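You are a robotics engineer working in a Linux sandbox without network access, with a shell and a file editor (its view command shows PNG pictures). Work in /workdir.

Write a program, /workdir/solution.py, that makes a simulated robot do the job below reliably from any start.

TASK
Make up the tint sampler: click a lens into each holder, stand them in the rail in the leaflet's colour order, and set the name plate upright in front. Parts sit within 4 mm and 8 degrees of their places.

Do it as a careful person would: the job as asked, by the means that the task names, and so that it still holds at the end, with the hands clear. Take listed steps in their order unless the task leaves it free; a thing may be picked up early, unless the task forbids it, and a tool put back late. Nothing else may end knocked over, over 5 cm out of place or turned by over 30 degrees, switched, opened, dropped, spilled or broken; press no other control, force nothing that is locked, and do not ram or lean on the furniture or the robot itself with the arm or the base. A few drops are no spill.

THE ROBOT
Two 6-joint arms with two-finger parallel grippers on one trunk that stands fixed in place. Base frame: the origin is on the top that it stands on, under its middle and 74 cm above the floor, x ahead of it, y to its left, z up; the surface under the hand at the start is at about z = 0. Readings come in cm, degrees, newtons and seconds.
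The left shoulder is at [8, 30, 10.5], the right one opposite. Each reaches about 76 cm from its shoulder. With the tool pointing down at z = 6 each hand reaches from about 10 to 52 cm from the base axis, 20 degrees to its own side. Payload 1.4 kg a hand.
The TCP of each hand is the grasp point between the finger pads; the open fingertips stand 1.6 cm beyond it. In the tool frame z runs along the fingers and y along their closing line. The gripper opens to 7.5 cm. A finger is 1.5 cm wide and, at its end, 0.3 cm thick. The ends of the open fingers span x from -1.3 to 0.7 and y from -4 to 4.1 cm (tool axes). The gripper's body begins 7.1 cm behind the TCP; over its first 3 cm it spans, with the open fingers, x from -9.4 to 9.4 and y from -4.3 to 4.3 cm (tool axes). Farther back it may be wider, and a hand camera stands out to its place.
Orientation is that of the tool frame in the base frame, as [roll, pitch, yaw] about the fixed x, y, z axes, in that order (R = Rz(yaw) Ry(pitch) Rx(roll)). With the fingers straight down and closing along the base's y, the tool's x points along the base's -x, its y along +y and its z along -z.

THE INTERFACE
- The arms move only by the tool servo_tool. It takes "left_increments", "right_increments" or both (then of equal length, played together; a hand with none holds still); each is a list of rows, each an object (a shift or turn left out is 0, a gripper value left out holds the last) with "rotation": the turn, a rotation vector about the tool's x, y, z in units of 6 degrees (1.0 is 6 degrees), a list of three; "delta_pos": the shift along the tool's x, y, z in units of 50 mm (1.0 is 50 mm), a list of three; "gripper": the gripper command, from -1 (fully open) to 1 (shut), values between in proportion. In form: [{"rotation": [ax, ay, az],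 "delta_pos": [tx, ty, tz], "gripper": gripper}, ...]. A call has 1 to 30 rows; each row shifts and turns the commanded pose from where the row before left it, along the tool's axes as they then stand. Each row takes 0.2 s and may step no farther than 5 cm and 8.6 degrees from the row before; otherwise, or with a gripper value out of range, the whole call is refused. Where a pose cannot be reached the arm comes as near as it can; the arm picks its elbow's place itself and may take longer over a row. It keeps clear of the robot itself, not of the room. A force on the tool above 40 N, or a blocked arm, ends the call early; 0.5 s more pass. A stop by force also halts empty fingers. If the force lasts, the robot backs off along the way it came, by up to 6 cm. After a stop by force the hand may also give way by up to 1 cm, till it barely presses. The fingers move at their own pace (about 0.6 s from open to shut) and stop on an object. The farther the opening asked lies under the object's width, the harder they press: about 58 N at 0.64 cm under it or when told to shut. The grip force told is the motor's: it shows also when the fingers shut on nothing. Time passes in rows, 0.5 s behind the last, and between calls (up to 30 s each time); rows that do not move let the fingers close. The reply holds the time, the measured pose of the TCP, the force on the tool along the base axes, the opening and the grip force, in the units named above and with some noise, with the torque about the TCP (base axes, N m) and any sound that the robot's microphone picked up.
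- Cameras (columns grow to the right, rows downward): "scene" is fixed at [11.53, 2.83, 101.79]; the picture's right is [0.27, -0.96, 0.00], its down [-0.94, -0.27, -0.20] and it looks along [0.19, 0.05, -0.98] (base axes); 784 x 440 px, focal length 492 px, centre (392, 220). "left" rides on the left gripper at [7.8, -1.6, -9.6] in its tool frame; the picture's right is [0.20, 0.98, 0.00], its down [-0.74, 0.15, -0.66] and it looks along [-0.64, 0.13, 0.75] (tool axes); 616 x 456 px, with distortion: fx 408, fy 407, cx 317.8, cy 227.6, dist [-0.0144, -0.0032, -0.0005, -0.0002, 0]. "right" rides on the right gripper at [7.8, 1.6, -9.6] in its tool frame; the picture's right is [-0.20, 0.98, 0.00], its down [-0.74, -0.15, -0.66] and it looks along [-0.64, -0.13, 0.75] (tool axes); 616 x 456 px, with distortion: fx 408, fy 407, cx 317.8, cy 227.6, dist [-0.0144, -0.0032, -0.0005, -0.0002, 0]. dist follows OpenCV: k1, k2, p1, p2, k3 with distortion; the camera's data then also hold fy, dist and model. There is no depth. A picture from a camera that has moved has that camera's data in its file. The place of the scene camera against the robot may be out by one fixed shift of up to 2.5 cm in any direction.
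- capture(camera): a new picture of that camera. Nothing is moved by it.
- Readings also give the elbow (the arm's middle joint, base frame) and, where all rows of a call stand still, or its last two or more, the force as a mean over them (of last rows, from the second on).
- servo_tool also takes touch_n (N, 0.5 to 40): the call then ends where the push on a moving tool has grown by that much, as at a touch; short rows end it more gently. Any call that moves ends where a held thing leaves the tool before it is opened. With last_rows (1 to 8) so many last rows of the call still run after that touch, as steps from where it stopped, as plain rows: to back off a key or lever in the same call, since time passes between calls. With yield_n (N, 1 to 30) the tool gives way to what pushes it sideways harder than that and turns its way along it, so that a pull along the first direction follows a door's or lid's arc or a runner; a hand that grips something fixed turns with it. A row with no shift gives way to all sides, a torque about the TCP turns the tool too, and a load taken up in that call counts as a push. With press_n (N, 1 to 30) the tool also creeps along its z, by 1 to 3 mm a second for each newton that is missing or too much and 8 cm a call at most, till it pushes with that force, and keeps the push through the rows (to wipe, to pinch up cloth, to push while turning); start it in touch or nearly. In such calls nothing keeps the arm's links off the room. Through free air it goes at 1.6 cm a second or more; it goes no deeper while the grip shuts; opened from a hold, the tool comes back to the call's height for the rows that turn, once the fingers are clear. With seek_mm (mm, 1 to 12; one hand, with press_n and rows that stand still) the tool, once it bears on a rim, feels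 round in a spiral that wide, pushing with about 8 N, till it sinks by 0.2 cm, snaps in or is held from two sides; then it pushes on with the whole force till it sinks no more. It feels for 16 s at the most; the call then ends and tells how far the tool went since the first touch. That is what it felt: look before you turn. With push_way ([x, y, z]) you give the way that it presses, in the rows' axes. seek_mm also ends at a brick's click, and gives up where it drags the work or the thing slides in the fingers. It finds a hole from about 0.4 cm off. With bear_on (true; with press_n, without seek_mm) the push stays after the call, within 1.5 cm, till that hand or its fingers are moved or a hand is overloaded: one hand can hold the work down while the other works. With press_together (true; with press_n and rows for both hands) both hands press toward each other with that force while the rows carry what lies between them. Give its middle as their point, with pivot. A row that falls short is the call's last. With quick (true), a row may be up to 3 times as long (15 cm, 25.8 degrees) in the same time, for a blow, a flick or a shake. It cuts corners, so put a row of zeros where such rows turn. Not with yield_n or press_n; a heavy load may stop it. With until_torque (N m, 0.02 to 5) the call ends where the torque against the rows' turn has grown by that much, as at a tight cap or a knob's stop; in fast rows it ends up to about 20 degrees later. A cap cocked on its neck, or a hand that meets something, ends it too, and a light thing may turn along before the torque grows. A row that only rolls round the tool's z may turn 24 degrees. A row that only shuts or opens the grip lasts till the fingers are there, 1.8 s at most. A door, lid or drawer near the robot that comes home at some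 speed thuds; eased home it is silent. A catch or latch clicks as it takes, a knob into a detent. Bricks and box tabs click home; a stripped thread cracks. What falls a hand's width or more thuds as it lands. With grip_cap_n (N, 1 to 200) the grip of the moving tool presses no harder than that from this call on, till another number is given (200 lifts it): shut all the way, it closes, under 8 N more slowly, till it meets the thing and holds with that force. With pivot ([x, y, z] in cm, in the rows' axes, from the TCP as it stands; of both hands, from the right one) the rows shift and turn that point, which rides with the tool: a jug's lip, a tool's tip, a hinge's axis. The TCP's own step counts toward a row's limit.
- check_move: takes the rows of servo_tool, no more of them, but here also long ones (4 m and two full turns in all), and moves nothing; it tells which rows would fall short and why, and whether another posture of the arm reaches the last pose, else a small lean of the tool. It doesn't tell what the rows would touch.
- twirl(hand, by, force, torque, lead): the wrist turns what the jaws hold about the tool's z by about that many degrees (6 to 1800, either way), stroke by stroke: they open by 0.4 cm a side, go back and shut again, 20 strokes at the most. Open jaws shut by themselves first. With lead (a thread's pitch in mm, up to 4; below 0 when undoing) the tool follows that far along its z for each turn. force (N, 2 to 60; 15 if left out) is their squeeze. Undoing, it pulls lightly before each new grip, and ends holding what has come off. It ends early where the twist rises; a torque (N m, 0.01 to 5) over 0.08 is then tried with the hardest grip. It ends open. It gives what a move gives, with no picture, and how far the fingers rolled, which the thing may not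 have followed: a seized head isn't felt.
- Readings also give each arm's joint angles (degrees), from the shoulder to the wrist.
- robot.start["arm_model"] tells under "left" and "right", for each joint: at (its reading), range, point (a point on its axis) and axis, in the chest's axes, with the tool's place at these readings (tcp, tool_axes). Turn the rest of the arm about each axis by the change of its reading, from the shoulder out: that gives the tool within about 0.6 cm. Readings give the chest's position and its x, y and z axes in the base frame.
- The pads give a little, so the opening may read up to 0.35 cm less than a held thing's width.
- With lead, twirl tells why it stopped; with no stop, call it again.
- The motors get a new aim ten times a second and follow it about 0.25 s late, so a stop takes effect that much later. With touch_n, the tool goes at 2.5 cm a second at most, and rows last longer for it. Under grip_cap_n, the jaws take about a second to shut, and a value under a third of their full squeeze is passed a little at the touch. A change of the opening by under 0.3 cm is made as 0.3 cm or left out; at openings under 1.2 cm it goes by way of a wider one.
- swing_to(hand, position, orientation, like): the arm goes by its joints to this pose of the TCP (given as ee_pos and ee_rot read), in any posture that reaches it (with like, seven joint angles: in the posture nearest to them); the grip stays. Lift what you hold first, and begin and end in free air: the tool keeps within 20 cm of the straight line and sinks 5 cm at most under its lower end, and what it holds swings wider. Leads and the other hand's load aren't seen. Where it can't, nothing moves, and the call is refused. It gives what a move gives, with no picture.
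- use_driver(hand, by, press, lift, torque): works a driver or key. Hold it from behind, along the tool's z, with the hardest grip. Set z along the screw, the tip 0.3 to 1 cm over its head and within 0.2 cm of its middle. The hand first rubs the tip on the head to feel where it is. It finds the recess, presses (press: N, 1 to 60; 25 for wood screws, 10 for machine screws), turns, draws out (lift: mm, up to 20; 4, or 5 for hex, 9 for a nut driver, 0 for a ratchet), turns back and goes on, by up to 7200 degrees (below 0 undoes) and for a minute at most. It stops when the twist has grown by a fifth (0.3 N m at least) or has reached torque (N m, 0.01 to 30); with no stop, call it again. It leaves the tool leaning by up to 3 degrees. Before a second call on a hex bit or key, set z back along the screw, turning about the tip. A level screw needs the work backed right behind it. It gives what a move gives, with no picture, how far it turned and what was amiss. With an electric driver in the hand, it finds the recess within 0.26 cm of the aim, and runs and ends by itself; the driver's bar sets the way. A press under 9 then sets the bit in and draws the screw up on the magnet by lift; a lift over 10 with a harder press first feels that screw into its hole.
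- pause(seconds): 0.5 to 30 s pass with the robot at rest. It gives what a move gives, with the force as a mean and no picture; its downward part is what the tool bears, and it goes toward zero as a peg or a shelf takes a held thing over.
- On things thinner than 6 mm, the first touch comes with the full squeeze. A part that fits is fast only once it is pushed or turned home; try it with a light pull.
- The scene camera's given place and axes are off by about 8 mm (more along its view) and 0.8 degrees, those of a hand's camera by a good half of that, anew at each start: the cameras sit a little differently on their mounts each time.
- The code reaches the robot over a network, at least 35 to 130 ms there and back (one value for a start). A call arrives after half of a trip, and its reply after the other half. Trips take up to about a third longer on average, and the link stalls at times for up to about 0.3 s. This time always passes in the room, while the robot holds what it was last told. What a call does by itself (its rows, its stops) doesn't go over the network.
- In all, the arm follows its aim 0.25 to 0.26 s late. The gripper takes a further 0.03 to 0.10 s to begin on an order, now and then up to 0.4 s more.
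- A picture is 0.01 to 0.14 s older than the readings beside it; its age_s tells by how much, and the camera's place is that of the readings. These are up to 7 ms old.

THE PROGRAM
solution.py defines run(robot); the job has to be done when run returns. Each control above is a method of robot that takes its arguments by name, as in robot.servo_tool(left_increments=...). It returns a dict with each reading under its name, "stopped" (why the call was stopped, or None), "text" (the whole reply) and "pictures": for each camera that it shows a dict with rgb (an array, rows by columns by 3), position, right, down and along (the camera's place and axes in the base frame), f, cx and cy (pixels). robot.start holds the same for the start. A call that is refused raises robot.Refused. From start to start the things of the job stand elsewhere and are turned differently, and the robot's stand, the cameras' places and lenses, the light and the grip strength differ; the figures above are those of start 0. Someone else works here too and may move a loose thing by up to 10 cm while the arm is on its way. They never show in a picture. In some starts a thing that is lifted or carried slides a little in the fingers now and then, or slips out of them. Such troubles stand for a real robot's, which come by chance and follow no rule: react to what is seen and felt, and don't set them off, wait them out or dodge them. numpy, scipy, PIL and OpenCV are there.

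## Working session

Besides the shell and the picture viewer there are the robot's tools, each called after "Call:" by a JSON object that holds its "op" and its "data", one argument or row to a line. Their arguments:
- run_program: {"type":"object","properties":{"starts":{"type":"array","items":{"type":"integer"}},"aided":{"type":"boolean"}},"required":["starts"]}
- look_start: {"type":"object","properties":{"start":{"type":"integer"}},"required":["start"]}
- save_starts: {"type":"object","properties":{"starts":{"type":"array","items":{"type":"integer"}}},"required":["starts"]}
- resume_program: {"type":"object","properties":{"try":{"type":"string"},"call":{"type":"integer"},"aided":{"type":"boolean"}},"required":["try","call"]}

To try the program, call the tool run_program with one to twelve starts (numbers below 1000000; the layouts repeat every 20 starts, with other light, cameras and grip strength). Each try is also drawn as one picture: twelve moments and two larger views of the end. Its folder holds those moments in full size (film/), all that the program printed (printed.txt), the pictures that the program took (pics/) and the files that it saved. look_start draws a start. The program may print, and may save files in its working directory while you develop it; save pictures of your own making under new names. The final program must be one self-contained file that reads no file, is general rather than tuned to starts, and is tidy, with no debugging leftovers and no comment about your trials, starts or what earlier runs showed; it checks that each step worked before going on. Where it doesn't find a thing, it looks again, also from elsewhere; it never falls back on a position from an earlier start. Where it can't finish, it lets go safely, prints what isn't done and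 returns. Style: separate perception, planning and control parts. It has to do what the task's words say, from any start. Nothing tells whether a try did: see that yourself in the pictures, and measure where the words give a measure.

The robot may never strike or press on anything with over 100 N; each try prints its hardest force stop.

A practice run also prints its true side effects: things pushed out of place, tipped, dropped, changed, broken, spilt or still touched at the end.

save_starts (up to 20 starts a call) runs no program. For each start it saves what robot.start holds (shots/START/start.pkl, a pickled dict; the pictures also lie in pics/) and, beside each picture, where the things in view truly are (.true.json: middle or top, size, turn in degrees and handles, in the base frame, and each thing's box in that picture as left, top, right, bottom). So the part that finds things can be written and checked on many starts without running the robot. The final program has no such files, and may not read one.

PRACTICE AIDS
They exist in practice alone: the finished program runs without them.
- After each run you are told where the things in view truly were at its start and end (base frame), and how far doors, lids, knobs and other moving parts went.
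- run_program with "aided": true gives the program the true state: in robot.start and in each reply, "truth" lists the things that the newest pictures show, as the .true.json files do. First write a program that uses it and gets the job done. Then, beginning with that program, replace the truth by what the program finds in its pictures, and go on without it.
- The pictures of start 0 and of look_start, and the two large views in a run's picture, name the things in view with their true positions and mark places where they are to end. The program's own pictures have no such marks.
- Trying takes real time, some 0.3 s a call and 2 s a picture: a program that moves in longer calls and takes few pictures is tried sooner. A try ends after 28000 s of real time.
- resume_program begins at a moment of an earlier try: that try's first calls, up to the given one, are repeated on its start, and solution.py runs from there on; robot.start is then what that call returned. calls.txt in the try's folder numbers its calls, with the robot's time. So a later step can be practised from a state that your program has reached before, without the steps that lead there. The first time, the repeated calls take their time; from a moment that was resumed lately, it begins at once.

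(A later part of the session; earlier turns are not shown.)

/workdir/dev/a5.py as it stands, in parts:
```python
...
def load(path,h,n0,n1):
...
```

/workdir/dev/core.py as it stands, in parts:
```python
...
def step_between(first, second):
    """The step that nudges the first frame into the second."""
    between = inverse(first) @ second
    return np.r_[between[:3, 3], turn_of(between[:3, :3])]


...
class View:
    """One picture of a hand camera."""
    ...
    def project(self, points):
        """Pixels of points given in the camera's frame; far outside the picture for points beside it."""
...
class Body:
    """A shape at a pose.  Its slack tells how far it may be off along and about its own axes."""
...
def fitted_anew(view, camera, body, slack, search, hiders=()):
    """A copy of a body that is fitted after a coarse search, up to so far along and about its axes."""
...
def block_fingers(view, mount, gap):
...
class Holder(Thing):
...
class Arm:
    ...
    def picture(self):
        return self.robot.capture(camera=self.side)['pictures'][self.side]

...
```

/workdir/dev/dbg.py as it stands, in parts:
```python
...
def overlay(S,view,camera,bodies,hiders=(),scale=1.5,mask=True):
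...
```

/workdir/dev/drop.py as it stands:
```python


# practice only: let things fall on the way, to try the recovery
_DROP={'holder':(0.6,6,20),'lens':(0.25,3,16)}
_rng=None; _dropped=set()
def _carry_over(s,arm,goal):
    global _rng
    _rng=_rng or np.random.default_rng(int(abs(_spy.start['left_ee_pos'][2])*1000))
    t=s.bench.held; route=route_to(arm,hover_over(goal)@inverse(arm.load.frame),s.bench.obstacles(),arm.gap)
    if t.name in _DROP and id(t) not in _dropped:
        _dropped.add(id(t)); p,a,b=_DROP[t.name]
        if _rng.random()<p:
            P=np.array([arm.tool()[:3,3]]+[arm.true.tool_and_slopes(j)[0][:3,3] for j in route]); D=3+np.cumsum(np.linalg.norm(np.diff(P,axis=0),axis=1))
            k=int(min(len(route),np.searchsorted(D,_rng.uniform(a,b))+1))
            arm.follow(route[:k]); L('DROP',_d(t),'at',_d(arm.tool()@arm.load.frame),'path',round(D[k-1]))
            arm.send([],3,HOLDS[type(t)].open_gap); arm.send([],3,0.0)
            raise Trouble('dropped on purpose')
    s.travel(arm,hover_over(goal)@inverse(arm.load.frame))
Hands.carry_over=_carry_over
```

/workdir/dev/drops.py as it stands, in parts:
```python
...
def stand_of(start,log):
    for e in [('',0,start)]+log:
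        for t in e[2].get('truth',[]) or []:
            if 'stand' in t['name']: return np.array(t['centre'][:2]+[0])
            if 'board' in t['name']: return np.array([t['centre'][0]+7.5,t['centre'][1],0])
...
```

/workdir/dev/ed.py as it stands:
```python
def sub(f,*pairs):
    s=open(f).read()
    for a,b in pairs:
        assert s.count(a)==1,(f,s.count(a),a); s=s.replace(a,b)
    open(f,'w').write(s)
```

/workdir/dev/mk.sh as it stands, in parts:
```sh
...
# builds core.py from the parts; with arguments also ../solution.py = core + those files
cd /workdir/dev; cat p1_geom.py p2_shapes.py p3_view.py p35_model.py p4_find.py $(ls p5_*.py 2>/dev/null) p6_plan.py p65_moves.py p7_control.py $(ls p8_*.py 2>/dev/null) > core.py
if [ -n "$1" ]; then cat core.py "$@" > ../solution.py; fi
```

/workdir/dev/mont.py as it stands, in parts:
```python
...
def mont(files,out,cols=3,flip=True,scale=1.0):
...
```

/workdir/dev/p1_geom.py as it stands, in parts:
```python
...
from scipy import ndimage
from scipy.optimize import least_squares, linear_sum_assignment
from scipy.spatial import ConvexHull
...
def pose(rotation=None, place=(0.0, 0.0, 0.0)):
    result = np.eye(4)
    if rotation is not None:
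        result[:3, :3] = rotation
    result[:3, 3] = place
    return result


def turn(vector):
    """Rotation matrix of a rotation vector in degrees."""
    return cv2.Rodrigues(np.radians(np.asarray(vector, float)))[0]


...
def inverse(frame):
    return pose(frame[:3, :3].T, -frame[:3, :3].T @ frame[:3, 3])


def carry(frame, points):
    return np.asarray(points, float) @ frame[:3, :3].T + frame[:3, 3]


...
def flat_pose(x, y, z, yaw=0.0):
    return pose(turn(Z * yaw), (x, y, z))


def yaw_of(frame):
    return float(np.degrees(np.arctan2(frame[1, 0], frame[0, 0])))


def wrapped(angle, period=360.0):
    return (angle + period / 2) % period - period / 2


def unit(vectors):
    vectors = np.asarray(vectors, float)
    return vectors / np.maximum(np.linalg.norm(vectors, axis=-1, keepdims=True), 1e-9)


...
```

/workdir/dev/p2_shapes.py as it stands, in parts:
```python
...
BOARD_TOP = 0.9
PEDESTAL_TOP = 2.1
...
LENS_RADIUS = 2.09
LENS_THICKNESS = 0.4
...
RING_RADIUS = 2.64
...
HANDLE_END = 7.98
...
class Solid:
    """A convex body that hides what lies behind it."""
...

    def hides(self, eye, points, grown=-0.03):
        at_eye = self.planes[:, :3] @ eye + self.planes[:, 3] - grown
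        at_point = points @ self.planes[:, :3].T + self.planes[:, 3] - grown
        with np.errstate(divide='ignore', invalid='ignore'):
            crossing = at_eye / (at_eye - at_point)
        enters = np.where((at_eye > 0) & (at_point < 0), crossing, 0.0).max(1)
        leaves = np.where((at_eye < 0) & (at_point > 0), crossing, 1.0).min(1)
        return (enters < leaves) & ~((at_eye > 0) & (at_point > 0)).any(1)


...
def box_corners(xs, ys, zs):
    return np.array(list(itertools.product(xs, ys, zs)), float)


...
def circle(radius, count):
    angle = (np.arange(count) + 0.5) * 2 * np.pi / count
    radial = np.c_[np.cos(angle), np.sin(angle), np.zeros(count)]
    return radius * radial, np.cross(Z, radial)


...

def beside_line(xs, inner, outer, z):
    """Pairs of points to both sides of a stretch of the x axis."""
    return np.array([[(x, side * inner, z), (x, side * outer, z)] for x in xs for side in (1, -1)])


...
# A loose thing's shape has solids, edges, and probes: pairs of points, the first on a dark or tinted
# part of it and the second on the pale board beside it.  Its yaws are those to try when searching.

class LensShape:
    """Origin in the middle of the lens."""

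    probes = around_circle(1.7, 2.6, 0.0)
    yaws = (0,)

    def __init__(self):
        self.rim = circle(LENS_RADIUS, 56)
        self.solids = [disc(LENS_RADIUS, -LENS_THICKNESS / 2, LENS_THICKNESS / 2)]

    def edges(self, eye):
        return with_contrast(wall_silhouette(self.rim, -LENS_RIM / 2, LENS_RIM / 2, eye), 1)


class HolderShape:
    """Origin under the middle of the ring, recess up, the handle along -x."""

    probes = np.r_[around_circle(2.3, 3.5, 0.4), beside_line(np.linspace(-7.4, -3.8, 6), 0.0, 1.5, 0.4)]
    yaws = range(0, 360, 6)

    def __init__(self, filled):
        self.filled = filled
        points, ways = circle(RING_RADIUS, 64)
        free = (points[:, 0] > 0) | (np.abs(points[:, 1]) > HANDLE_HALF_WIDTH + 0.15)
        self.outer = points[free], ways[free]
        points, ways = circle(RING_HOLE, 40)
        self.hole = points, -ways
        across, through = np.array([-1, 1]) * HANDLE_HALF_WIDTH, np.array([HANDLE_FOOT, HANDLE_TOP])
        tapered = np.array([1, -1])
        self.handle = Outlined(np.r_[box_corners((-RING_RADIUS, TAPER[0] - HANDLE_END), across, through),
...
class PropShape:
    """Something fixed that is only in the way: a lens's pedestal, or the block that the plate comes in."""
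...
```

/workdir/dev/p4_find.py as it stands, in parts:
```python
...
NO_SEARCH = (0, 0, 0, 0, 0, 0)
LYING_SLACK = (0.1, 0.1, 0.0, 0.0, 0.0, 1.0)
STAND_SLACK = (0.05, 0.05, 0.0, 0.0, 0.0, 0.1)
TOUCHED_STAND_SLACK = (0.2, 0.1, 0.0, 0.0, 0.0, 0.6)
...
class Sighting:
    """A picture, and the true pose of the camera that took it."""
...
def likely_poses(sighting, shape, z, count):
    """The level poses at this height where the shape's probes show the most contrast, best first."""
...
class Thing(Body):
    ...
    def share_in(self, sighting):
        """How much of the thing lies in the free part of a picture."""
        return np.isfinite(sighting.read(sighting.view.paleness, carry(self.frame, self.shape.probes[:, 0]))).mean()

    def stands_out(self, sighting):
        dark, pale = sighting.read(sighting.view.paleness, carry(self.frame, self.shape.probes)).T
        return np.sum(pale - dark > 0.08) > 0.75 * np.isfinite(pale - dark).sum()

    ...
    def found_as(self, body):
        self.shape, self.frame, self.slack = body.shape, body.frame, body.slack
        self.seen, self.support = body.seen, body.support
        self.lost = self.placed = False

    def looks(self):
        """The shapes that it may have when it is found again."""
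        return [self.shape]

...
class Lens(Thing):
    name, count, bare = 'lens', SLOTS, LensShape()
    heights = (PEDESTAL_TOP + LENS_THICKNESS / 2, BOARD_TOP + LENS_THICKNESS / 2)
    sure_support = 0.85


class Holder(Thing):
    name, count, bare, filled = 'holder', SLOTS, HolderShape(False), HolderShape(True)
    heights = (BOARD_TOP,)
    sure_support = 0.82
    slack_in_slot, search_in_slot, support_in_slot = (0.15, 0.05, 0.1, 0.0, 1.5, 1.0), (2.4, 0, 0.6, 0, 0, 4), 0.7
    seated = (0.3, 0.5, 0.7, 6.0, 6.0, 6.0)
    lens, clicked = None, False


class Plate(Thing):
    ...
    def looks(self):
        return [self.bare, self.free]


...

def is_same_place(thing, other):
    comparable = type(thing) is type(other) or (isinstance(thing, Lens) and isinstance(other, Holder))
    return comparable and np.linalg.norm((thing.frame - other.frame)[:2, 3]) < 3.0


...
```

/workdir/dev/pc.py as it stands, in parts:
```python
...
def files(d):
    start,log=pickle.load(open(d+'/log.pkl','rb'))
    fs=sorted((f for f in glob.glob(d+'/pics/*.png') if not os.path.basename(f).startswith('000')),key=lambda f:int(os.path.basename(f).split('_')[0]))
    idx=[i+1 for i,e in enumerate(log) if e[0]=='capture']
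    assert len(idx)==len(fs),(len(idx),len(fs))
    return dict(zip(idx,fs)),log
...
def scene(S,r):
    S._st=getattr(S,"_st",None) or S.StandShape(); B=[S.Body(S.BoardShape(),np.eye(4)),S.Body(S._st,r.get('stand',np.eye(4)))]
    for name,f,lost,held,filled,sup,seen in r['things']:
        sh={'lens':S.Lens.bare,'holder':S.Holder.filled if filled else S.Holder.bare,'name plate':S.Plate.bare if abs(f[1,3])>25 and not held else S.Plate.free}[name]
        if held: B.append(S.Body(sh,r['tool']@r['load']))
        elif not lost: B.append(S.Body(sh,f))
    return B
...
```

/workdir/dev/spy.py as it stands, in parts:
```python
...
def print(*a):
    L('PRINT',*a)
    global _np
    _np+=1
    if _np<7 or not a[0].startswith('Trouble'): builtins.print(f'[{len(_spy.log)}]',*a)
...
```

View /workdir/dev/m1.png

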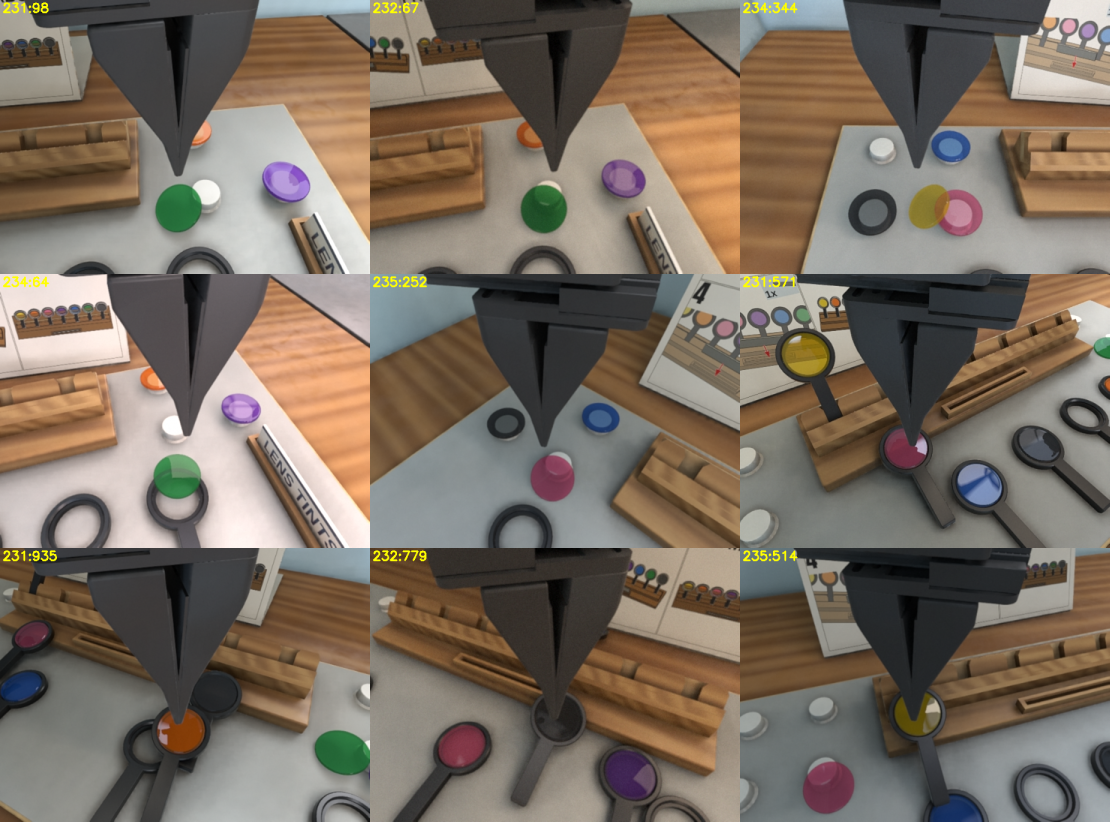

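```bash
cd /workdir/dev && export OMP_NUM_THREADS=1 OPENBLAS_NUM_THREADS=1 && python3 - <<'EOF'
from ed import sub
sub('p1_geom.py',("least_squares, linear_sum_assignment","least_squares, linear_sum_assignment, linprog"),
("""def wrapped(""","""def tilt_of(frame):
    \"\"\"The turn about a level axis that leads from straight up to the frame's z axis.\"\"\"
    return unit(np.cross(Z, frame[:3, 2])) * np.degrees(np.arccos(np.clip(frame[2, 2], -1, 1)))


def wrapped("""))
sub('p2_shapes.py',("""    def hides(self, eye, points, grown=-0.03):""","""    def tops(self, frame, places):
        \"\"\"How high the solid, set at this pose, reaches over each place; zero where it is not there.\"\"\"
        planes = self.planes @ inverse(frame)
        at_table, is_roof = places[:, :2] @ planes[:, :2].T + planes[:, 3], planes[:, 2] > 0.01
        top = (-at_table[:, is_roof] / planes[is_roof, 2]).min(1)
        return top * ((at_table + np.outer(top, planes[:, 2])).max(1) < 1e-3)

    def hides(self, eye, points, grown=-0.03):"""),
("""def beside_line(""","""def disc_face(radius):
    return np.concatenate([circle(share * radius, int(40 * share))[0] for share in (0.2, 0.4, 0.6, 0.8, 1.0)])


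def beside_line("""),
("""# part of it and the second on the pale board beside it.  Its yaws are those to try when searching.
""","""# part of it and the second on the pale board beside it.  Its yaws are those to try when searching.
# One that can fall also has points all over its underside, and the point there on which it would balance.
"""),
("""    yaws = (0,)
""","""    yaws = (0,)
    balance = -Z * LENS_THICKNESS / 2
    underside = disc_face(LENS_RADIUS) + balance
"""),
("""    yaws = range(0, 360, 6)
""","""    yaws = range(0, 360, 6)
    balance = -X * 1.55
    underside = np.r_[disc_face(RING_RADIUS), box_corners(-np.linspace(RING_RADIUS, HANDLE_END, 16), (-0.6, 0.6), [0])]
"""))
sub('p4_find.py',("""STAND_SLACK = (0.05""","""LEANING_SLACK = np.array([0.1, 0.1, 0.1, 2.0, 2.0, 1.0])
STAND_SLACK = (0.05"""),
("""    heights = (PEDESTAL_TOP + LENS_THICKNESS / 2, BOARD_TOP + LENS_THICKNESS / 2)
""","""    heights = (PEDESTAL_TOP + LENS_THICKNESS / 2, BOARD_TOP + LENS_THICKNESS / 2)
    leaning_heights, leaning_search = (1.5, 1.9, 2.3, 2.8), (0.8, 0.8, 0, 0, 0, 0)
"""),
("""    heights = (BOARD_TOP,)
    sure_support = 0.82
""","""    heights = (BOARD_TOP,)
    leaning_heights, leaning_search = (1.7, 2.6, 3.5, 4.5), (1.0, 1.0, 0, 0, 0, 15)
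    sure_support = 0.82
"""),
("""def is_same_place(thing, other):""","""def at_rest(shape, level, bodies):
    \"\"\"The pose in which a thing comes to rest on the board and the bodies, when it sinks from a level pose.\"\"\"
    places, balance = carry(level, shape.underside), carry(level, shape.balance)
    heights = np.max([np.full(len(places), BOARD_TOP)] + [
        solid.tops(body.frame, places) for body in bodies for solid in body.shape.solids], axis=0)
    offsets = (places - balance) * [1, 1, 0] + Z
    *slope, balance[2] = linprog(Z, -offsets, -heights, bounds=(None, None)).x
    rotation = turn(tilt_of(pose(np.c_[X, Y, unit(Z - [*slope, 0])]))) @ level[:3, :3]
    return pose(rotation, balance - rotation @ shape.balance)


def leaning_fits(sighting, thing, known):
    \"\"\"The poses, near where a thing was lost, in which a picture shows it lying on the known bodies; best first.\"\"\"
    kind, fits = type(thing), []
    for z in kind.leaning_heights:
        for level in likely_poses(sighting, thing.shape, z, kind.count + 2):
            if np.linalg.norm((level - thing.frame)[:2, 3]) < 10:
                trial = kind(thing.shape, level)
                for search in (kind.leaning_search, NO_SEARCH):
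                    level = flat_pose(*trial.frame[:2, 3], z, yaw_of(trial.frame))
                    trial.frame = at_rest(thing.shape, level, known)
                    trial.found_as(fitted_anew(sighting.view, sighting.camera, trial, 3 * LEANING_SLACK, search, known))
                fits.append(trial)
    return sorted(fits, key=lambda fit: -fit.support)


def is_same_place(thing, other):"""))
EOF
./mk.sh spy.py drop.py; cat > t17.py <<'EOF'
import sys,glob,pickle,re,numpy as np,pc,core as S,t11,drops,time
np.set_printoptions(precision=1,suppress=True,linewidth=200)
def known_of(r):
    B=[S.Body(S._st,r['stand'])]
    for name,f,lost,held,filled,sup,seen in r['things']:
        if lost or held: continue
        K={'lens':S.Lens,'holder':S.Holder,'name plate':S.Plate}[name]
        B.append(K(K.filled if filled else (S.Plate.free if name=='name plate' and abs(f[1,3])<25 else K.bare),f))
    return B+[S.Body(S.PropShape(S.Solid(c)),f) for c,f in r['props']]
def cases(runs):
  for run in runs:
    d=glob.glob('../runs/*'+run)[-1]; F,log=pc.files(d); start=pickle.load(open(d+'/log.pkl','rb'))[0]; st=drops.stand_of(start,log); R=pickle.load(open(d+'/looks.pkl','rb'))
    for l in open(d+'/log.txt'):
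        m=re.match(r'\[(\d+)\] DROP (lens|holder)(\S)@.* at \[(.*?)\].* path (\d+)',l)
        if not m: continue
        c=int(m[1]); at=np.array(m[4].split(),float); col='yellow orange pink purple blue green grey'.split()[int(m[3])]
        seen=[t for e in log[c+2:c+40] if e[0]=='capture' for t in e[2].get('truth',[]) if t['name'].startswith(col)]
        true=np.array(seen[0]['centre'])-st
        if true[0]>5 or (seen[0]['tilt']==0 and true[2]<1.75) or true[2]==2.3 and seen[0]['tilt']==0: continue
        yield run,F,log,c,m[2],at,true,seen[0]['tilt'],[r for r in R if r['call']>c and r['ok']][:3]
if __name__=='__main__':
  for run,F,log,c,kind,at,true,tilt,rs in cases(sys.argv[1:]):
    print(run[-3:],c,kind,true,tilt); K=S.Lens if kind=='lens' else S.Holder
    for r in rs:
        v=S.View(pc.picture(F,log,r['call'])); S.block_fingers(v,r['mount'],r['gap']); pc.scene(S,r); g=S.Sighting(v,r['tool']@r['mount'])
        t=K(K.bare if kind=='lens' else K.filled,S.flat_pose(*at)); known=known_of(r); t0=time.time()
        fits=S.leaning_fits(g,t,known); out=[]
        fits=[f for f in fits if not any(type(k) is K and np.linalg.norm((k.frame-f.frame)[:2,3])<1.5 for k in known)]
        good=lambda f:np.linalg.norm(S.carry(f.frame,[0,0,0.68*(kind=='holder')])[:2]-true[:2])<1.2
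        for sel in (True,False):
            f=next((f for f in fits if good(f)==sel and f.seen>=20),None)
            out.append('-' if f is None else f"{S.carry(f.frame,[0,0,0.68*(kind=='holder')])-true} t{np.linalg.norm(S.tilt_of(f.frame)):.0f} s{f.support:.2f}/{f.seen} sh{f.share_in(g):.1f} {'so' if f.stands_out(g) else ''}")
        print('     ',r['call'],' | bad '.join(out),'%.1fs'%(time.time()-t0))
EOF
(python3 t17.py 025_start230 025_start231 025_start232 > o1.txt 2>&1 & python3 t17.py 025_start233 025_start234 025_start235 > o2.txt 2>&1; wait; cat o1.txt o2.txt | sed 's/  */ /g; s/\[ /[/g')
```

```text
230 552 holder [-6.6 7.1 3.6] 20
 558 [0.2 -0. 0.2] t23 s0.65/81 sh0.9 so | bad [-6.8 -5. -1.2] t13 s0.29/99 sh0.9 3.1s
 560 [0.1 -0.1 -0.1] t20 s0.88/110 sh1.0 | bad [8.7 -5.6 2.4] t47 s0.76/66 sh1.0 2.7s
 562 [0.2 -0.3 -0.1] t17 s0.69/105 sh1.0 | bad [3.6 2.7 1. ] t35 s0.56/91 sh1.0 2.4s
231 92 lens [-6. -24.3 1.7] 19
 98 [0.1 -0. 0. ] t19 s1.00/55 sh1.0 so | bad [-5.5 -0.9 0.1] t1 s0.46/26 sh0.4 so 1.3s
 100 [0. -0. 0.1] t19 s1.00/56 sh1.0 so | bad [8.5 5.9 3.6] t48 s0.98/43 sh1.0 1.1s
 102 [0. -0. 0.] t19 s1.00/55 sh1.0 so | bad [-5.7 -0.7 0.3] t2 s0.48/27 sh0.4 so 0.8s
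231 247 lens [-7. -28.3 1.9] 22
 253 [0.1 0. -0. ] t23 s1.00/56 sh1.0 so | bad [1.2 4.1 -0.2] t18 s1.00/54 sh1.0 so 1.5s
 255 [0.1 0. -0.1] t23 s1.00/55 sh1.0 so | bad [1.1 4.1 -0.2] t18 s1.00/55 sh1.0 so 1.4s
 257 [0.1 0.1 -0.1] t20 s1.00/56 sh1.0 so | bad [1.2 4.2 -0.3] t18 s1.00/44 sh1.0 so 0.8s
231 565 holder [-5.7 12.7 3.1] 11
 571 [0.1 0.2 -0.4] t8 s0.41/97 sh0.9 | bad [1.1 1.3 0.3] t16 s0.33/95 sh0.9 2.1s
 573 [0.1 0.2 -0.4] t2 s0.47/102 sh0.9 so | bad [2.3 -8.8 1.8] t30 s0.53/107 sh1.0 3.1s
 575 - | bad [1.1 1.5 0.8] t18 s0.38/111 sh1.0 3.3s
231 746 holder [-5.3 -11.9 3.2] 12
 752 [0. -0.1 -0.1] t27 s0.47/100 sh0.9 so | bad [0.7 -6.3 0.1] t33 s0.36/88 sh0.9 so 3.3s
 754 [0.7 -0.4 -0.2] t3 s0.41/91 sh0.8 | bad [2.2 2.3 1.4] t33 s0.48/113 sh1.0 2.8s
 756 [0. -0. 0.] t13 s0.80/104 sh0.9 so | bad [2.5 -0.2 1.5] t35 s0.26/111 sh1.0 3.2s
231 929 holder [-10.5 -10.6 3. ] 10
 935 [1.1 0.4 -0.6] t12 s0.34/87 sh0.9 | bad [4.9 -1.5 -0.2] t18 s0.34/98 sh1.0 2.4s
 937 [0.1 0. -0.1] t7 s0.52/101 sh0.9 so | bad [5.3 3.8 0.7] t35 s0.43/107 sh1.0 2.0s
 939 [-0.8 -0.4 -0.3] t17 s0.34/107 sh1.0 so | bad [7.4 0.8 1.5] t25 s0.41/82 sh0.9 4.0s
232 61 lens [-6.5 -26.3 2.1] 30
 67 [-0. -0. -0.1] t29 s1.00/56 sh1.0 so | bad [-5.3 1. -0.2] t1 s0.48/27 sh0.4 so 1.6s
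 69 [-0.1 -0.1 -0.1] t30 s1.00/56 sh1.0 so | bad [-5.6 1.3 0.1] t7 s0.82/38 sh0.7 so 2.0s
 71 [-0. 0. -0.2] t30 s1.00/55 sh1.0 so | bad [-5.4 1.3 -0. ] t2 s0.43/42 sh0.8 so 1.3s
232 251 lens [0.8 -26.9 2.1] 30
 257 [-0.1 -0. -0. ] t31 s1.00/56 sh1.0 so | bad [-7.5 0.5 -0.1] t26 s1.00/21 sh0.4 so 0.7s
 259 [-0.1 -0. -0. ] t30 s1.00/55 sh1.0 so | bad [-7.5 0.6 0. ] t30 s1.00/30 sh0.6 so 0.6s
 262 [-0.1 0. -0.1] t30 s1.00/54 sh1.0 so | bad [-7.5 0.6 -0.2] t30 s1.00/52 sh1.0 so 0.7s
232 773 holder [-6.5 -7.3 3.6] 23
 779 [-0.2 -0.3 0.2] t23 s0.46/100 sh0.9 so | bad [2.1 -4.9 0.1] t25 s0.25/113 sh1.0 2.1s
 781 [-0.6 -0.3 -0.4] t32 s0.62/100 sh0.9 | bad [2.9 3.9 1.2] t36 s0.52/105 sh1.0 so 2.2s
 783 [-0.1 -0.1 0.1] t23 s0.91/103 sh0.9 | bad [4.6 -3.5 1.4] t43 s0.21/95 sh1.0 2.6s
232 1155 holder [-4.7 6.4 3.8] 18
 1161 [-0. -0.2 0.1] t32 s0.44/99 sh0.9 | bad [9.3 -6.9 -0.6] t46 s0.72/53 sh1.0 2.9s
 1163 [0.1 0.2 0.4] t3 s0.31/108 sh1.0 | bad [1.4 -4.2 0.9] t32 s0.52/107 sh1.0 so 2.9s
 1165 [-0.2 -0.1 -0.1] t18 s0.83/104 sh1.0 so | bad [7.8 -0.3 1.2] t32 s0.65/75 sh0.9 3.8s
233 136 lens [-2.5 28.3 1.7] 19
 142 [-0. -0. 0.] t19 s1.00/52 sh1.0 so | bad [4.8 -8.8 3.5] t48 s0.76/41 sh1.0 1.1s
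 144 [0. 0. -0.1] t18 s1.00/44 sh1.0 so | bad [5.7 -9.7 2.4] t48 s0.58/43 sh1.0 1.1s
 146 [-0. -0. 0.] t19 s1.00/53 sh1.0 so | bad [3.4 -9. 4.5] t10 s0.42/31 sh0.6 0.8s
234 58 lens [-10.4 -25.7 1.9] 0
 64 [0.1 0. 0. ] t0 s1.00/31 sh1.0 so | bad [-1.3 8.7 0.1] t5 s0.40/35 sh1.0 so 1.7s
 66 [0.1 0. -0.1] t1 s1.00/37 sh1.0 so | bad [-1.3 -9.3 2.5] t59 s0.36/22 sh1.0 0.8s
 68 [0.1 -0. 0. ] t1 s1.00/45 sh0.8 so | bad [-1.9 8.6 -0.1] t3 s0.77/22 sh1.0 1.5s
234 176 lens [-6. -31.9 1.8] 19
 182 [0.1 0.1 -0. ] t19 s1.00/56 sh1.0 so | bad [-4.3 6.3 0.1] t1 s1.00/21 sh0.4 so 1.2s
 184 [0. 0.1 0. ] t19 s1.00/56 sh1.0 so | bad [-5.2 -3.1 1.8] t55 s0.43/37 sh1.0 1.1s
 186 [0.1 0.1 -0.1] t19 s1.00/55 sh1.0 so | bad [-4.3 6.3 0. ] t0 s0.98/42 sh1.0 so 0.6s
234 338 lens [-4.4 29.6 2.3] 36
 344 [0.1 -0.1 -0.2] t36 s1.00/52 sh1.0 so | bad [0.5 -9.3 1.1] t30 s0.36/56 sh1.0 1.0s
 346 [0.1 0. -0.2] t36 s1.00/49 sh1.0 so | bad [5. -8.2 2. ] t56 s0.17/54 sh1.0 1.3s
 348 [0. -0.1 -0.1] t36 s1.00/55 sh1.0 so | bad [3.2 -8.4 1.5] t57 s0.29/42 sh1.0 1.1s
234 640 holder [-5.1 -6.1 3.7] 20
 646 [0.3 0.5 0. ] t38 s0.52/106 sh1.0 | bad [8.9 -5.1 1.7] t36 s0.53/92 sh1.0 3.8s
 648 [-0.3 0. -0.4] t26 s0.46/92 sh1.0 so | bad [8.6 1.9 2.1] t35 s0.50/98 sh1.0 3.3s
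 650 [0.5 -0.3 0.4] t20 s0.61/109 sh1.0 so | bad [10.6 -0.3 -1.1] t49 s0.57/95 sh1.0 3.5s
234 808 holder [-5.9 12.6 3.1] 11
 814 [0. 0. -0.1] t6 s0.65/104 sh0.9 | bad [2.4 -4.7 1.9] t30 s0.54/113 sh1.0 3.7s
 816 [0. 0.1 0. ] t13 s0.49/103 sh0.9 | bad [2.5 -4.1 1.9] t34 s0.52/113 sh1.0 3.2s
 818 - | bad [-4.9 2.6 -0.4] t4 s0.27/103 sh1.0 2.5s
235 62 lens [-5.4 -32.7 2. ] 27
 68 [0.1 0. -0. ] t27 s1.00/55 sh1.0 so | bad [-5.6 -0.3 1.1] t43 s0.38/24 sh0.6 so 1.4s
 70 [0. 0. 0.] t27 s1.00/56 sh1.0 so | bad [-7.9 -1.3 1.7] t54 s0.21/53 sh1.0 0.9s
 72 [0.1 0.1 -0.1] t28 s1.00/53 sh1.0 so | bad [-6.2 7.6 -0.1] t9 s0.62/26 sh0.8 so 0.7s
235 244 lens [-6.6 26.4 2.1] 30
 250 [0. -0. 0.] t30 s1.00/56 sh1.0 so | bad [-5. -1.3 -0.1] t1 s0.41/34 sh0.6 so 0.8s
 252 [0.1 0. -0. ] t29 s1.00/55 sh1.0 so | bad [-5.2 -0.9 -0.1] t1 s0.46/39 sh0.8 so 1.0s
 254 [0. -0. 0.1] t30 s1.00/54 sh1.0 so | bad [2.8 -6.1 1.2] t29 s0.28/46 sh1.0 0.7s
235 508 holder [-3.3 17.6 5.1] 20
 514 [0.8 -0.7 -0.4] t33 s0.53/76 sh0.9 so | bad [-2.1 -7.7 -1.4] t48 s0.44/107 sh1.0 2.8s
 516 [0.1 0.1 -0.3] t36 s0.45/95 sh0.8 so | bad [-1.8 -7.1 -2. ] t40 s0.30/91 sh1.0 2.1s
 518 [-0.1 -0.2 -0.3] t22 s0.61/95 sh0.9 | bad [2. 1.7 0.5] t32 s0.21/104 sh1.0 1.9s
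235 870 holder [-4.1 -14.4 4.3] 21
 876 [0.2 0. 0. ] t16 s0.86/96 sh0.9 so | bad [1. 5.3 0.4] t28 s0.55/96 sh1.0 so 2.7s
 878 [0.2 -0.1 -0. ] t25 s0.85/91 sh0.8 so | bad [1.1 5. 0.3] t32 s0.59/106 sh1.0 2.3s
 880 [0.1 -0.1 0. ] t21 s0.85/100 sh0.9 so | bad [8.7 1. 0.1] t33 s0.25/81 sh1.0 1.9s
235 1051 holder [-6.7 3.8 3.7] 16
 1057 [0.6 -0.5 -0.6] t38 s0.51/68 sh0.9 | bad [1.6 10.5 -1. ] t16 s0.47/104 sh1.0 1.7s
 1059 [0.6 0.3 -0.6] t43 s0.42/91 sh0.9 | bad [2.8 -4.6 0.8] t20 s0.32/103 sh1.0 1.5s
 1061 [-0.1 0.5 -0. ] t12 s0.23/92 sh0.9 so | bad [0.3 1.3 -0. ] t7 s0.41/102 sh0.9 so 1.6s
235 1232 holder [-6.4 7.3 4.2] 24
 1238 [0.7 0.3 -0.6] t19 s0.38/93 sh0.9 | bad [1.1 7.1 -1.4] t37 s0.70/56 sh0.7 so 3.1s
 1240 - | bad [-0.2 -3.4 -0.5] t16 s0.69/99 sh0.9 2.2s
 1242 [0. 0.3 -0.5] t22 s0.74/89 sh0.9 | bad [-0.3 -3.5 -0.5] t16 s0.78/111 sh1.0 3.4s
```

```bash
cd /workdir/dev && export OMP_NUM_THREADS=1 OPENBLAS_NUM_THREADS=1 && cat > t18.py <<'EOF'
import sys,copy,numpy as np,pc,core as S,t17,time
from core import *
def bright(v):
    v=copy.copy(v); v.smooth=np.dstack([v.smooth.max(2)]*3); v.paleness=np.log(v.smooth[...,0]+15); return v
def variant(sighting, thing, known, searches, slack, heights):
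    kind, fits = type(thing), []
    for z in heights:
        for level in likely_poses(sighting, thing.shape, z, kind.count + 2):
            if np.linalg.norm((level - thing.frame)[:2, 3]) < 8 and not any(type(k) is kind and np.linalg.norm((k.frame-level)[:2,3])<1.5 for k in known):
                trial = kind(thing.shape, at_rest(thing.shape, level, known))
                for search in searches:
                    trial.found_as(fitted_anew(sighting.view, sighting.camera, trial, slack, search, known))
                fits.append(trial)
    return sorted(fits, key=lambda fit: -fit.support)
V={'a':([(1,1,0,0,0,15),NO_SEARCH],(.3,.3,.3,6,6,3),(1.7,2.6,3.5,4.5)),
   'b':([(1,1,0,0,0,15),(0.6,0,0,0,18,6),NO_SEARCH],(.5,.5,.5,8,8,5),(1.7,2.6,3.5,4.5)),
   'c':([(0,0.6,0,0,18,18),(0.8,0.8,0,0,0,9),NO_SEARCH],(.5,.5,.5,8,8,5),(1.7,2.6,3.5,4.5))}
for run,F,log,c,kind,at,true,tilt,rs in t17.cases(sys.argv[1:]):
    if kind=='lens': continue
    rows={k:[] for k in V}
    for r in rs:
        v=S.View(pc.picture(F,log,r['call'])); S.block_fingers(v,r['mount'],r['gap']); pc.scene(S,r); g=S.Sighting(bright(v),r['tool']@r['mount'])
        t=Holder(Holder.filled,flat_pose(*at)); known=t17.known_of(r)
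        for k,a in V.items():
            fits=variant(g,t,known,*a); err=lambda f:np.linalg.norm(carry(f.frame,[0,0,0.68])-true)
            f=next((f for f in fits if err(f)<0.6 and f.seen>=40),None); b=next((f for f in fits if err(f)>=0.6 and f.seen>=40),None)
            rows[k].append(('  -    ' if f is None else f"t{np.linalg.norm(tilt_of(f.frame)):02.0f} {f.support:.2f}")+('/    ' if b is None else f'/{b.support:.2f}'))
    print(run[-3:],c,tilt,' | '.join(k+' '+' '.join(x) for k,x in rows.items()),flush=True)
EOF
(python3 t18.py 025_start230 025_start231 025_start232 > o1.txt 2>&1 & python3 t18.py 025_start234 025_start235 > o2.txt 2>&1; wait; cat o1.txt o2.txt)
```

```text
230 552 20 a t20 0.86/0.84 t20 0.96/0.54 t19 0.69/0.86 | b t21 0.84/0.59 t20 0.96/0.54 t19 0.68/0.44 | c t20 0.87/0.87 t20 0.96/0.88 t19 0.70/0.44
231 565 11 a t30 0.49/0.48 t13 0.53/0.51   -    /0.86 | b t12 0.41/0.50 t13 0.51/0.66   -    /0.94 | c t08 0.52/0.56 t15 0.55/0.67   -    /0.93
231 746 12 a t16 0.43/0.45   -    /0.38 t13 0.44/0.59 | b t49 0.68/0.43   -    /0.50 t15 0.41/0.61 | c t47 0.66/0.30   -    /0.50 t13 0.45/0.46
231 929 10 a   -    /0.51   -    /0.37   -    /0.67 | b   -    /0.45   -    /0.41   -    /0.64 | c   -    /0.72   -    /0.44 t23 0.62/0.72
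232 773 23 a t33 0.63/0.55 t06 0.69/0.54 t09 0.51/0.81 | b t31 0.65/0.75 t06 0.67/0.62 t23 0.96/0.72 | c t30 0.63/0.78 t06 0.67/0.71 t24 0.96/0.76
232 1155 18 a   -    /0.45 t09 0.48/0.58 t18 0.87/0.48 | b t26 0.52/0.53 t10 0.52/0.64 t17 0.86/0.52 | c t19 0.52/0.45 t15 0.54/0.60 t17 0.86/0.39
234 640 20 a   -    /0.67 t42 0.32/0.53 t19 0.74/0.51 | b   -    /0.79 t41 0.34/0.57 t19 0.74/0.45 | c   -    /0.72   -    /0.63 t19 0.74/0.57
234 808 11 a t12 0.74/0.58 t12 0.51/0.56   -    /0.42 | b t12 0.74/0.60 t12 0.51/0.58   -    /0.40 | c t12 0.74/0.57 t12 0.51/0.56   -    /0.41
235 508 20 a   -    /0.46 t43 0.53/0.50 t19 0.73/0.19 | b   -    /0.30 t56 0.66/0.48 t19 0.70/0.20 | c   -    /0.35 t40 0.49/0.50 t19 0.70/0.24
235 870 21 a t20 0.95/     t17 0.93/0.49 t21 0.86/0.22 | b   -    /0.47 t25 0.90/0.71 t21 0.86/0.21 | c t20 0.95/0.56 t17 0.92/0.38 t21 0.86/0.78
235 1051 16 a   -    /0.30   -    /0.43 t17 0.81/0.40 | b   -    /0.38   -    /0.32   -    /0.69 | c   -    /0.25   -    /0.37   -    /0.69
235 1232 24 a t24 0.71/0.60   -    /0.51 t23 0.76/0.78 | b t24 0.71/0.57   -    /0.52 t24 0.92/0.88 | c t24 0.73/0.55   -    /0.46 t24 0.92/0.79
```

```bash
cd /workdir/dev && export OMP_NUM_THREADS=1 OPENBLAS_NUM_THREADS=1 && sed -n 1,40p dbg.py && cat > t19.py <<'EOF'
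import sys,copy,numpy as np,pc,core as S,t17,time,dbg,mont,cv2,pickle,glob,drops
from core import *
np.set_printoptions(precision=2,suppress=True,linewidth=200)
def true_pose(run,log,c,true):
    d=glob.glob('../runs/*'+run)[-1]; st=drops.stand_of(pickle.load(open(d+'/log.pkl','rb'))[0],log)
    T=[t for e in log[c+2:c+40] if e[0]=='capture' for t in e[2].get('truth',[]) if 'holder' in t['name']]
    ring=true; t=min(T,key=lambda t:abs(np.linalg.norm(np.array(t['centre'])-st-ring)-2.68)+0.01*np.linalg.norm(np.array(t['centre'])-st-ring))
    x=unit(ring-(np.array(t['centre'])-st)); x=unit(x*[1,1,0])*np.cos(np.radians(t['tilt']))+Z*np.sin(np.radians(t['tilt'])); y=unit(np.cross(Z,x))
    R=np.c_[x,y,np.cross(x,y)]; return pose(R,ring-0.68*R[:,2])
if __name__=='__main__':
  ims=[]
  for run,F,log,c,kind,at,true,tilt,rs in t17.cases(sys.argv[1:]):
    if kind=='lens' or c not in (565,746,640,508,1051,808): continue
    for r in rs[:1]+rs[2:]:
        v=S.View(pc.picture(F,log,r['call'])); S.block_fingers(v,r['mount'],r['gap']); pc.scene(S,r); cam=r['tool']@r['mount']
        t=Holder(Holder.filled,true_pose(run,log,c,true)); known=t17.known_of(r)
        f=fitted_anew(v,cam,t,(.2,.2,.2,4,4,3),NO_SEARCH,known); print(run[-3:],r['call'],round(f.support,2),f.seen,step_between(t.frame,f.frame))
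        im=dbg.overlay(S,v,cam,[f],scale=1); p=v.project(carry(inverse(cam)@f.frame,[-2.6,0,0])); x,y=int(616-p[0]),int(456-p[1])
        im=cv2.copyMakeBorder(im,150,150,150,150,0)[y:y+300,x:x+300]; ims.append(im)
  mont.mont(ims,'m1.png',4,False,1.0)
EOF
python3 t19.py 025_start231 025_start234 025_start235
```

```text
import cv2,numpy as np
def overlay(S,view,camera,bodies,hiders=(),scale=1.5,mask=True):
    im=view.rgb[:,:,::-1].copy()
    if mask: 
        c,_=cv2.findContours(view.blocked,cv2.RETR_EXTERNAL,cv2.CHAIN_APPROX_NONE); cv2.drawContours(im,c,-1,(255,128,0),1)
    im=cv2.resize(im,None,fx=scale,fy=scale,interpolation=cv2.INTER_CUBIC)
    for b in bodies:
        pts,ways,con=S.visible_edges(view,camera,b,list(bodies)+list(hiders))
        if not len(pts): continue
        T=S.inverse(camera)@b.frame
        uv,n=view.pixels_and_normals(S.carry(T,pts),ways@T[:3,:3].T)
        d,w=view.find_edges(uv,n,con,2)
        for u,ok in zip(uv,(abs(d)<1)&(w>3)): cv2.circle(im,tuple(np.round(((u+0.5)*scale-0.5)*8).astype(int)),8,(0,255,0) if ok else (0,0,255),-1,cv2.LINE_8,3)
    return np.ascontiguousarray(im[::-1,::-1])
231 571 0.56 101 [ 0.06  0.02  0.12  2.66  0.07 -0.34]
231 575 0.47 99 [-0.15  0.07 -0.33  0.28 -2.79  3.18]
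231 752 0.7 98 [ 0.07 -0.05 -0.04  0.15  1.01 -0.42]
231 756 0.79 104 [ 0.03 -0.06 -0.   -1.06 -0.88 -1.54]
234 646 0.53 68 [ 0.01  0.07 -0.27 -7.46 11.02  2.93]
234 650 0.65 102 [-0.16  0.03 -0.08 -4.16  3.62 -1.07]
234 814 0.64 104 [-0.04  0.07 -0.13  1.18  4.79  1.3 ]
234 818 0.59 100 [ 0.   -0.08 -0.45  2.82  3.72 -1.06]
235 514 0.48 100 [ 0.12 -0.08 -0.11  7.56  1.98 -1.02]
235 518 0.69 101 [ 0.09 -0.11 -0.14 -1.1   0.73 -0.02]
235 1057 0.61 101 [ 0.28 -0.03 -0.14  2.74  1.82  0.52]
235 1061 0.68 97 [ 0.09 -0.14 -0.45  1.85  4.63 -1.12]
```

View /workdir/dev/m1.png

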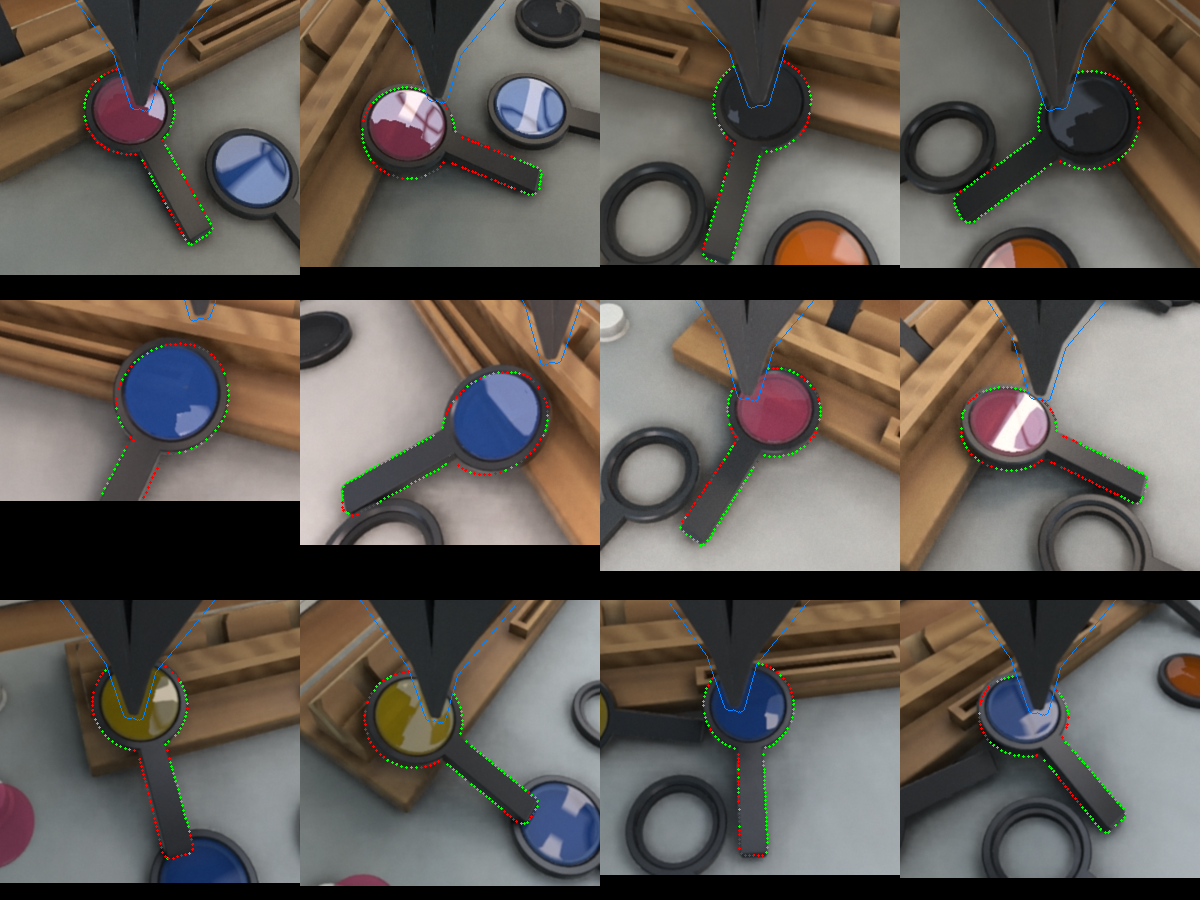

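```bash
cd /workdir/dev && export OMP_NUM_THREADS=1 OPENBLAS_NUM_THREADS=1 && cat > t20.py <<'EOF'
import sys,copy,numpy as np,pc,core as S,t17,t19,time,dbg,mont,cv2
from core import *
ims=[]
for run,F,log,c,kind,at,true,tilt,rs in t17.cases(sys.argv[1:]):
    if kind=='lens' or c not in (565,508,808): continue
    for r in rs[:1]+rs[2:]:
        v=S.View(pc.picture(F,log,r['call'])); S.block_fingers(v,r['mount'],r['gap']); pc.scene(S,r); cam=r['tool']@r['mount']
        t=Holder(Holder.filled,t19.true_pose(run,log,c,true)); print(run[-3:],r['call'],r['stand'][:2,3],t.frame[:3,3],tilt_of(t.frame),step_between(r['before'],r['tool']))
        im=dbg.overlay(S,v,cam,[t,Body(S._st,r['stand'])],scale=2); p=v.project(carry(inverse(cam)@t.frame,[-2.6,0,0])); x,y=int(616-p[0])*2,int(456-p[1])*2
        im=cv2.copyMakeBorder(im,250,250,250,250,0)[y:y+500,x:x+500]; ims.append(im)
mont.mont(ims,'m1.png',3,False,1.0)
EOF
python3 t20.py 025_start231 025_start234 025_start235
```

```text
231 571 [0.1  0.03] [-5.57 12.7   2.43] [ -0.42 -10.99   0.  ] [ 0.05  0.02 -0.02 -0.04  0.08  0.03]
231 575 [0.08 0.01] [-5.57 12.7   2.43] [ -0.42 -10.99   0.  ] [ 0.06 -0.05 -0.02  0.11  0.1  -0.02]
234 814 [0.06 0.01] [-5.77 12.6   2.43] [ -0.42 -10.99   0.  ] [ 0.04 -0.04 -0.05  0.11  0.01 -0.  ]
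234 818 [0.07 0.03] [-5.77 12.6   2.43] [ -0.42 -10.99   0.  ] [ 0.06 -0.02 -0.02  0.04  0.11 -0.06]
235 514 [ 0.08 -0.01] [-3.07 17.6   4.46] [  0. -20.   0.] [ 0.03 -0.    0.01  0.01  0.08  0.01]
235 518 [ 0.08 -0.01] [-3.07 17.6   4.46] [  0. -20.   0.] [ 0.07 -0.05  0.02  0.17  0.16 -0.05]
```

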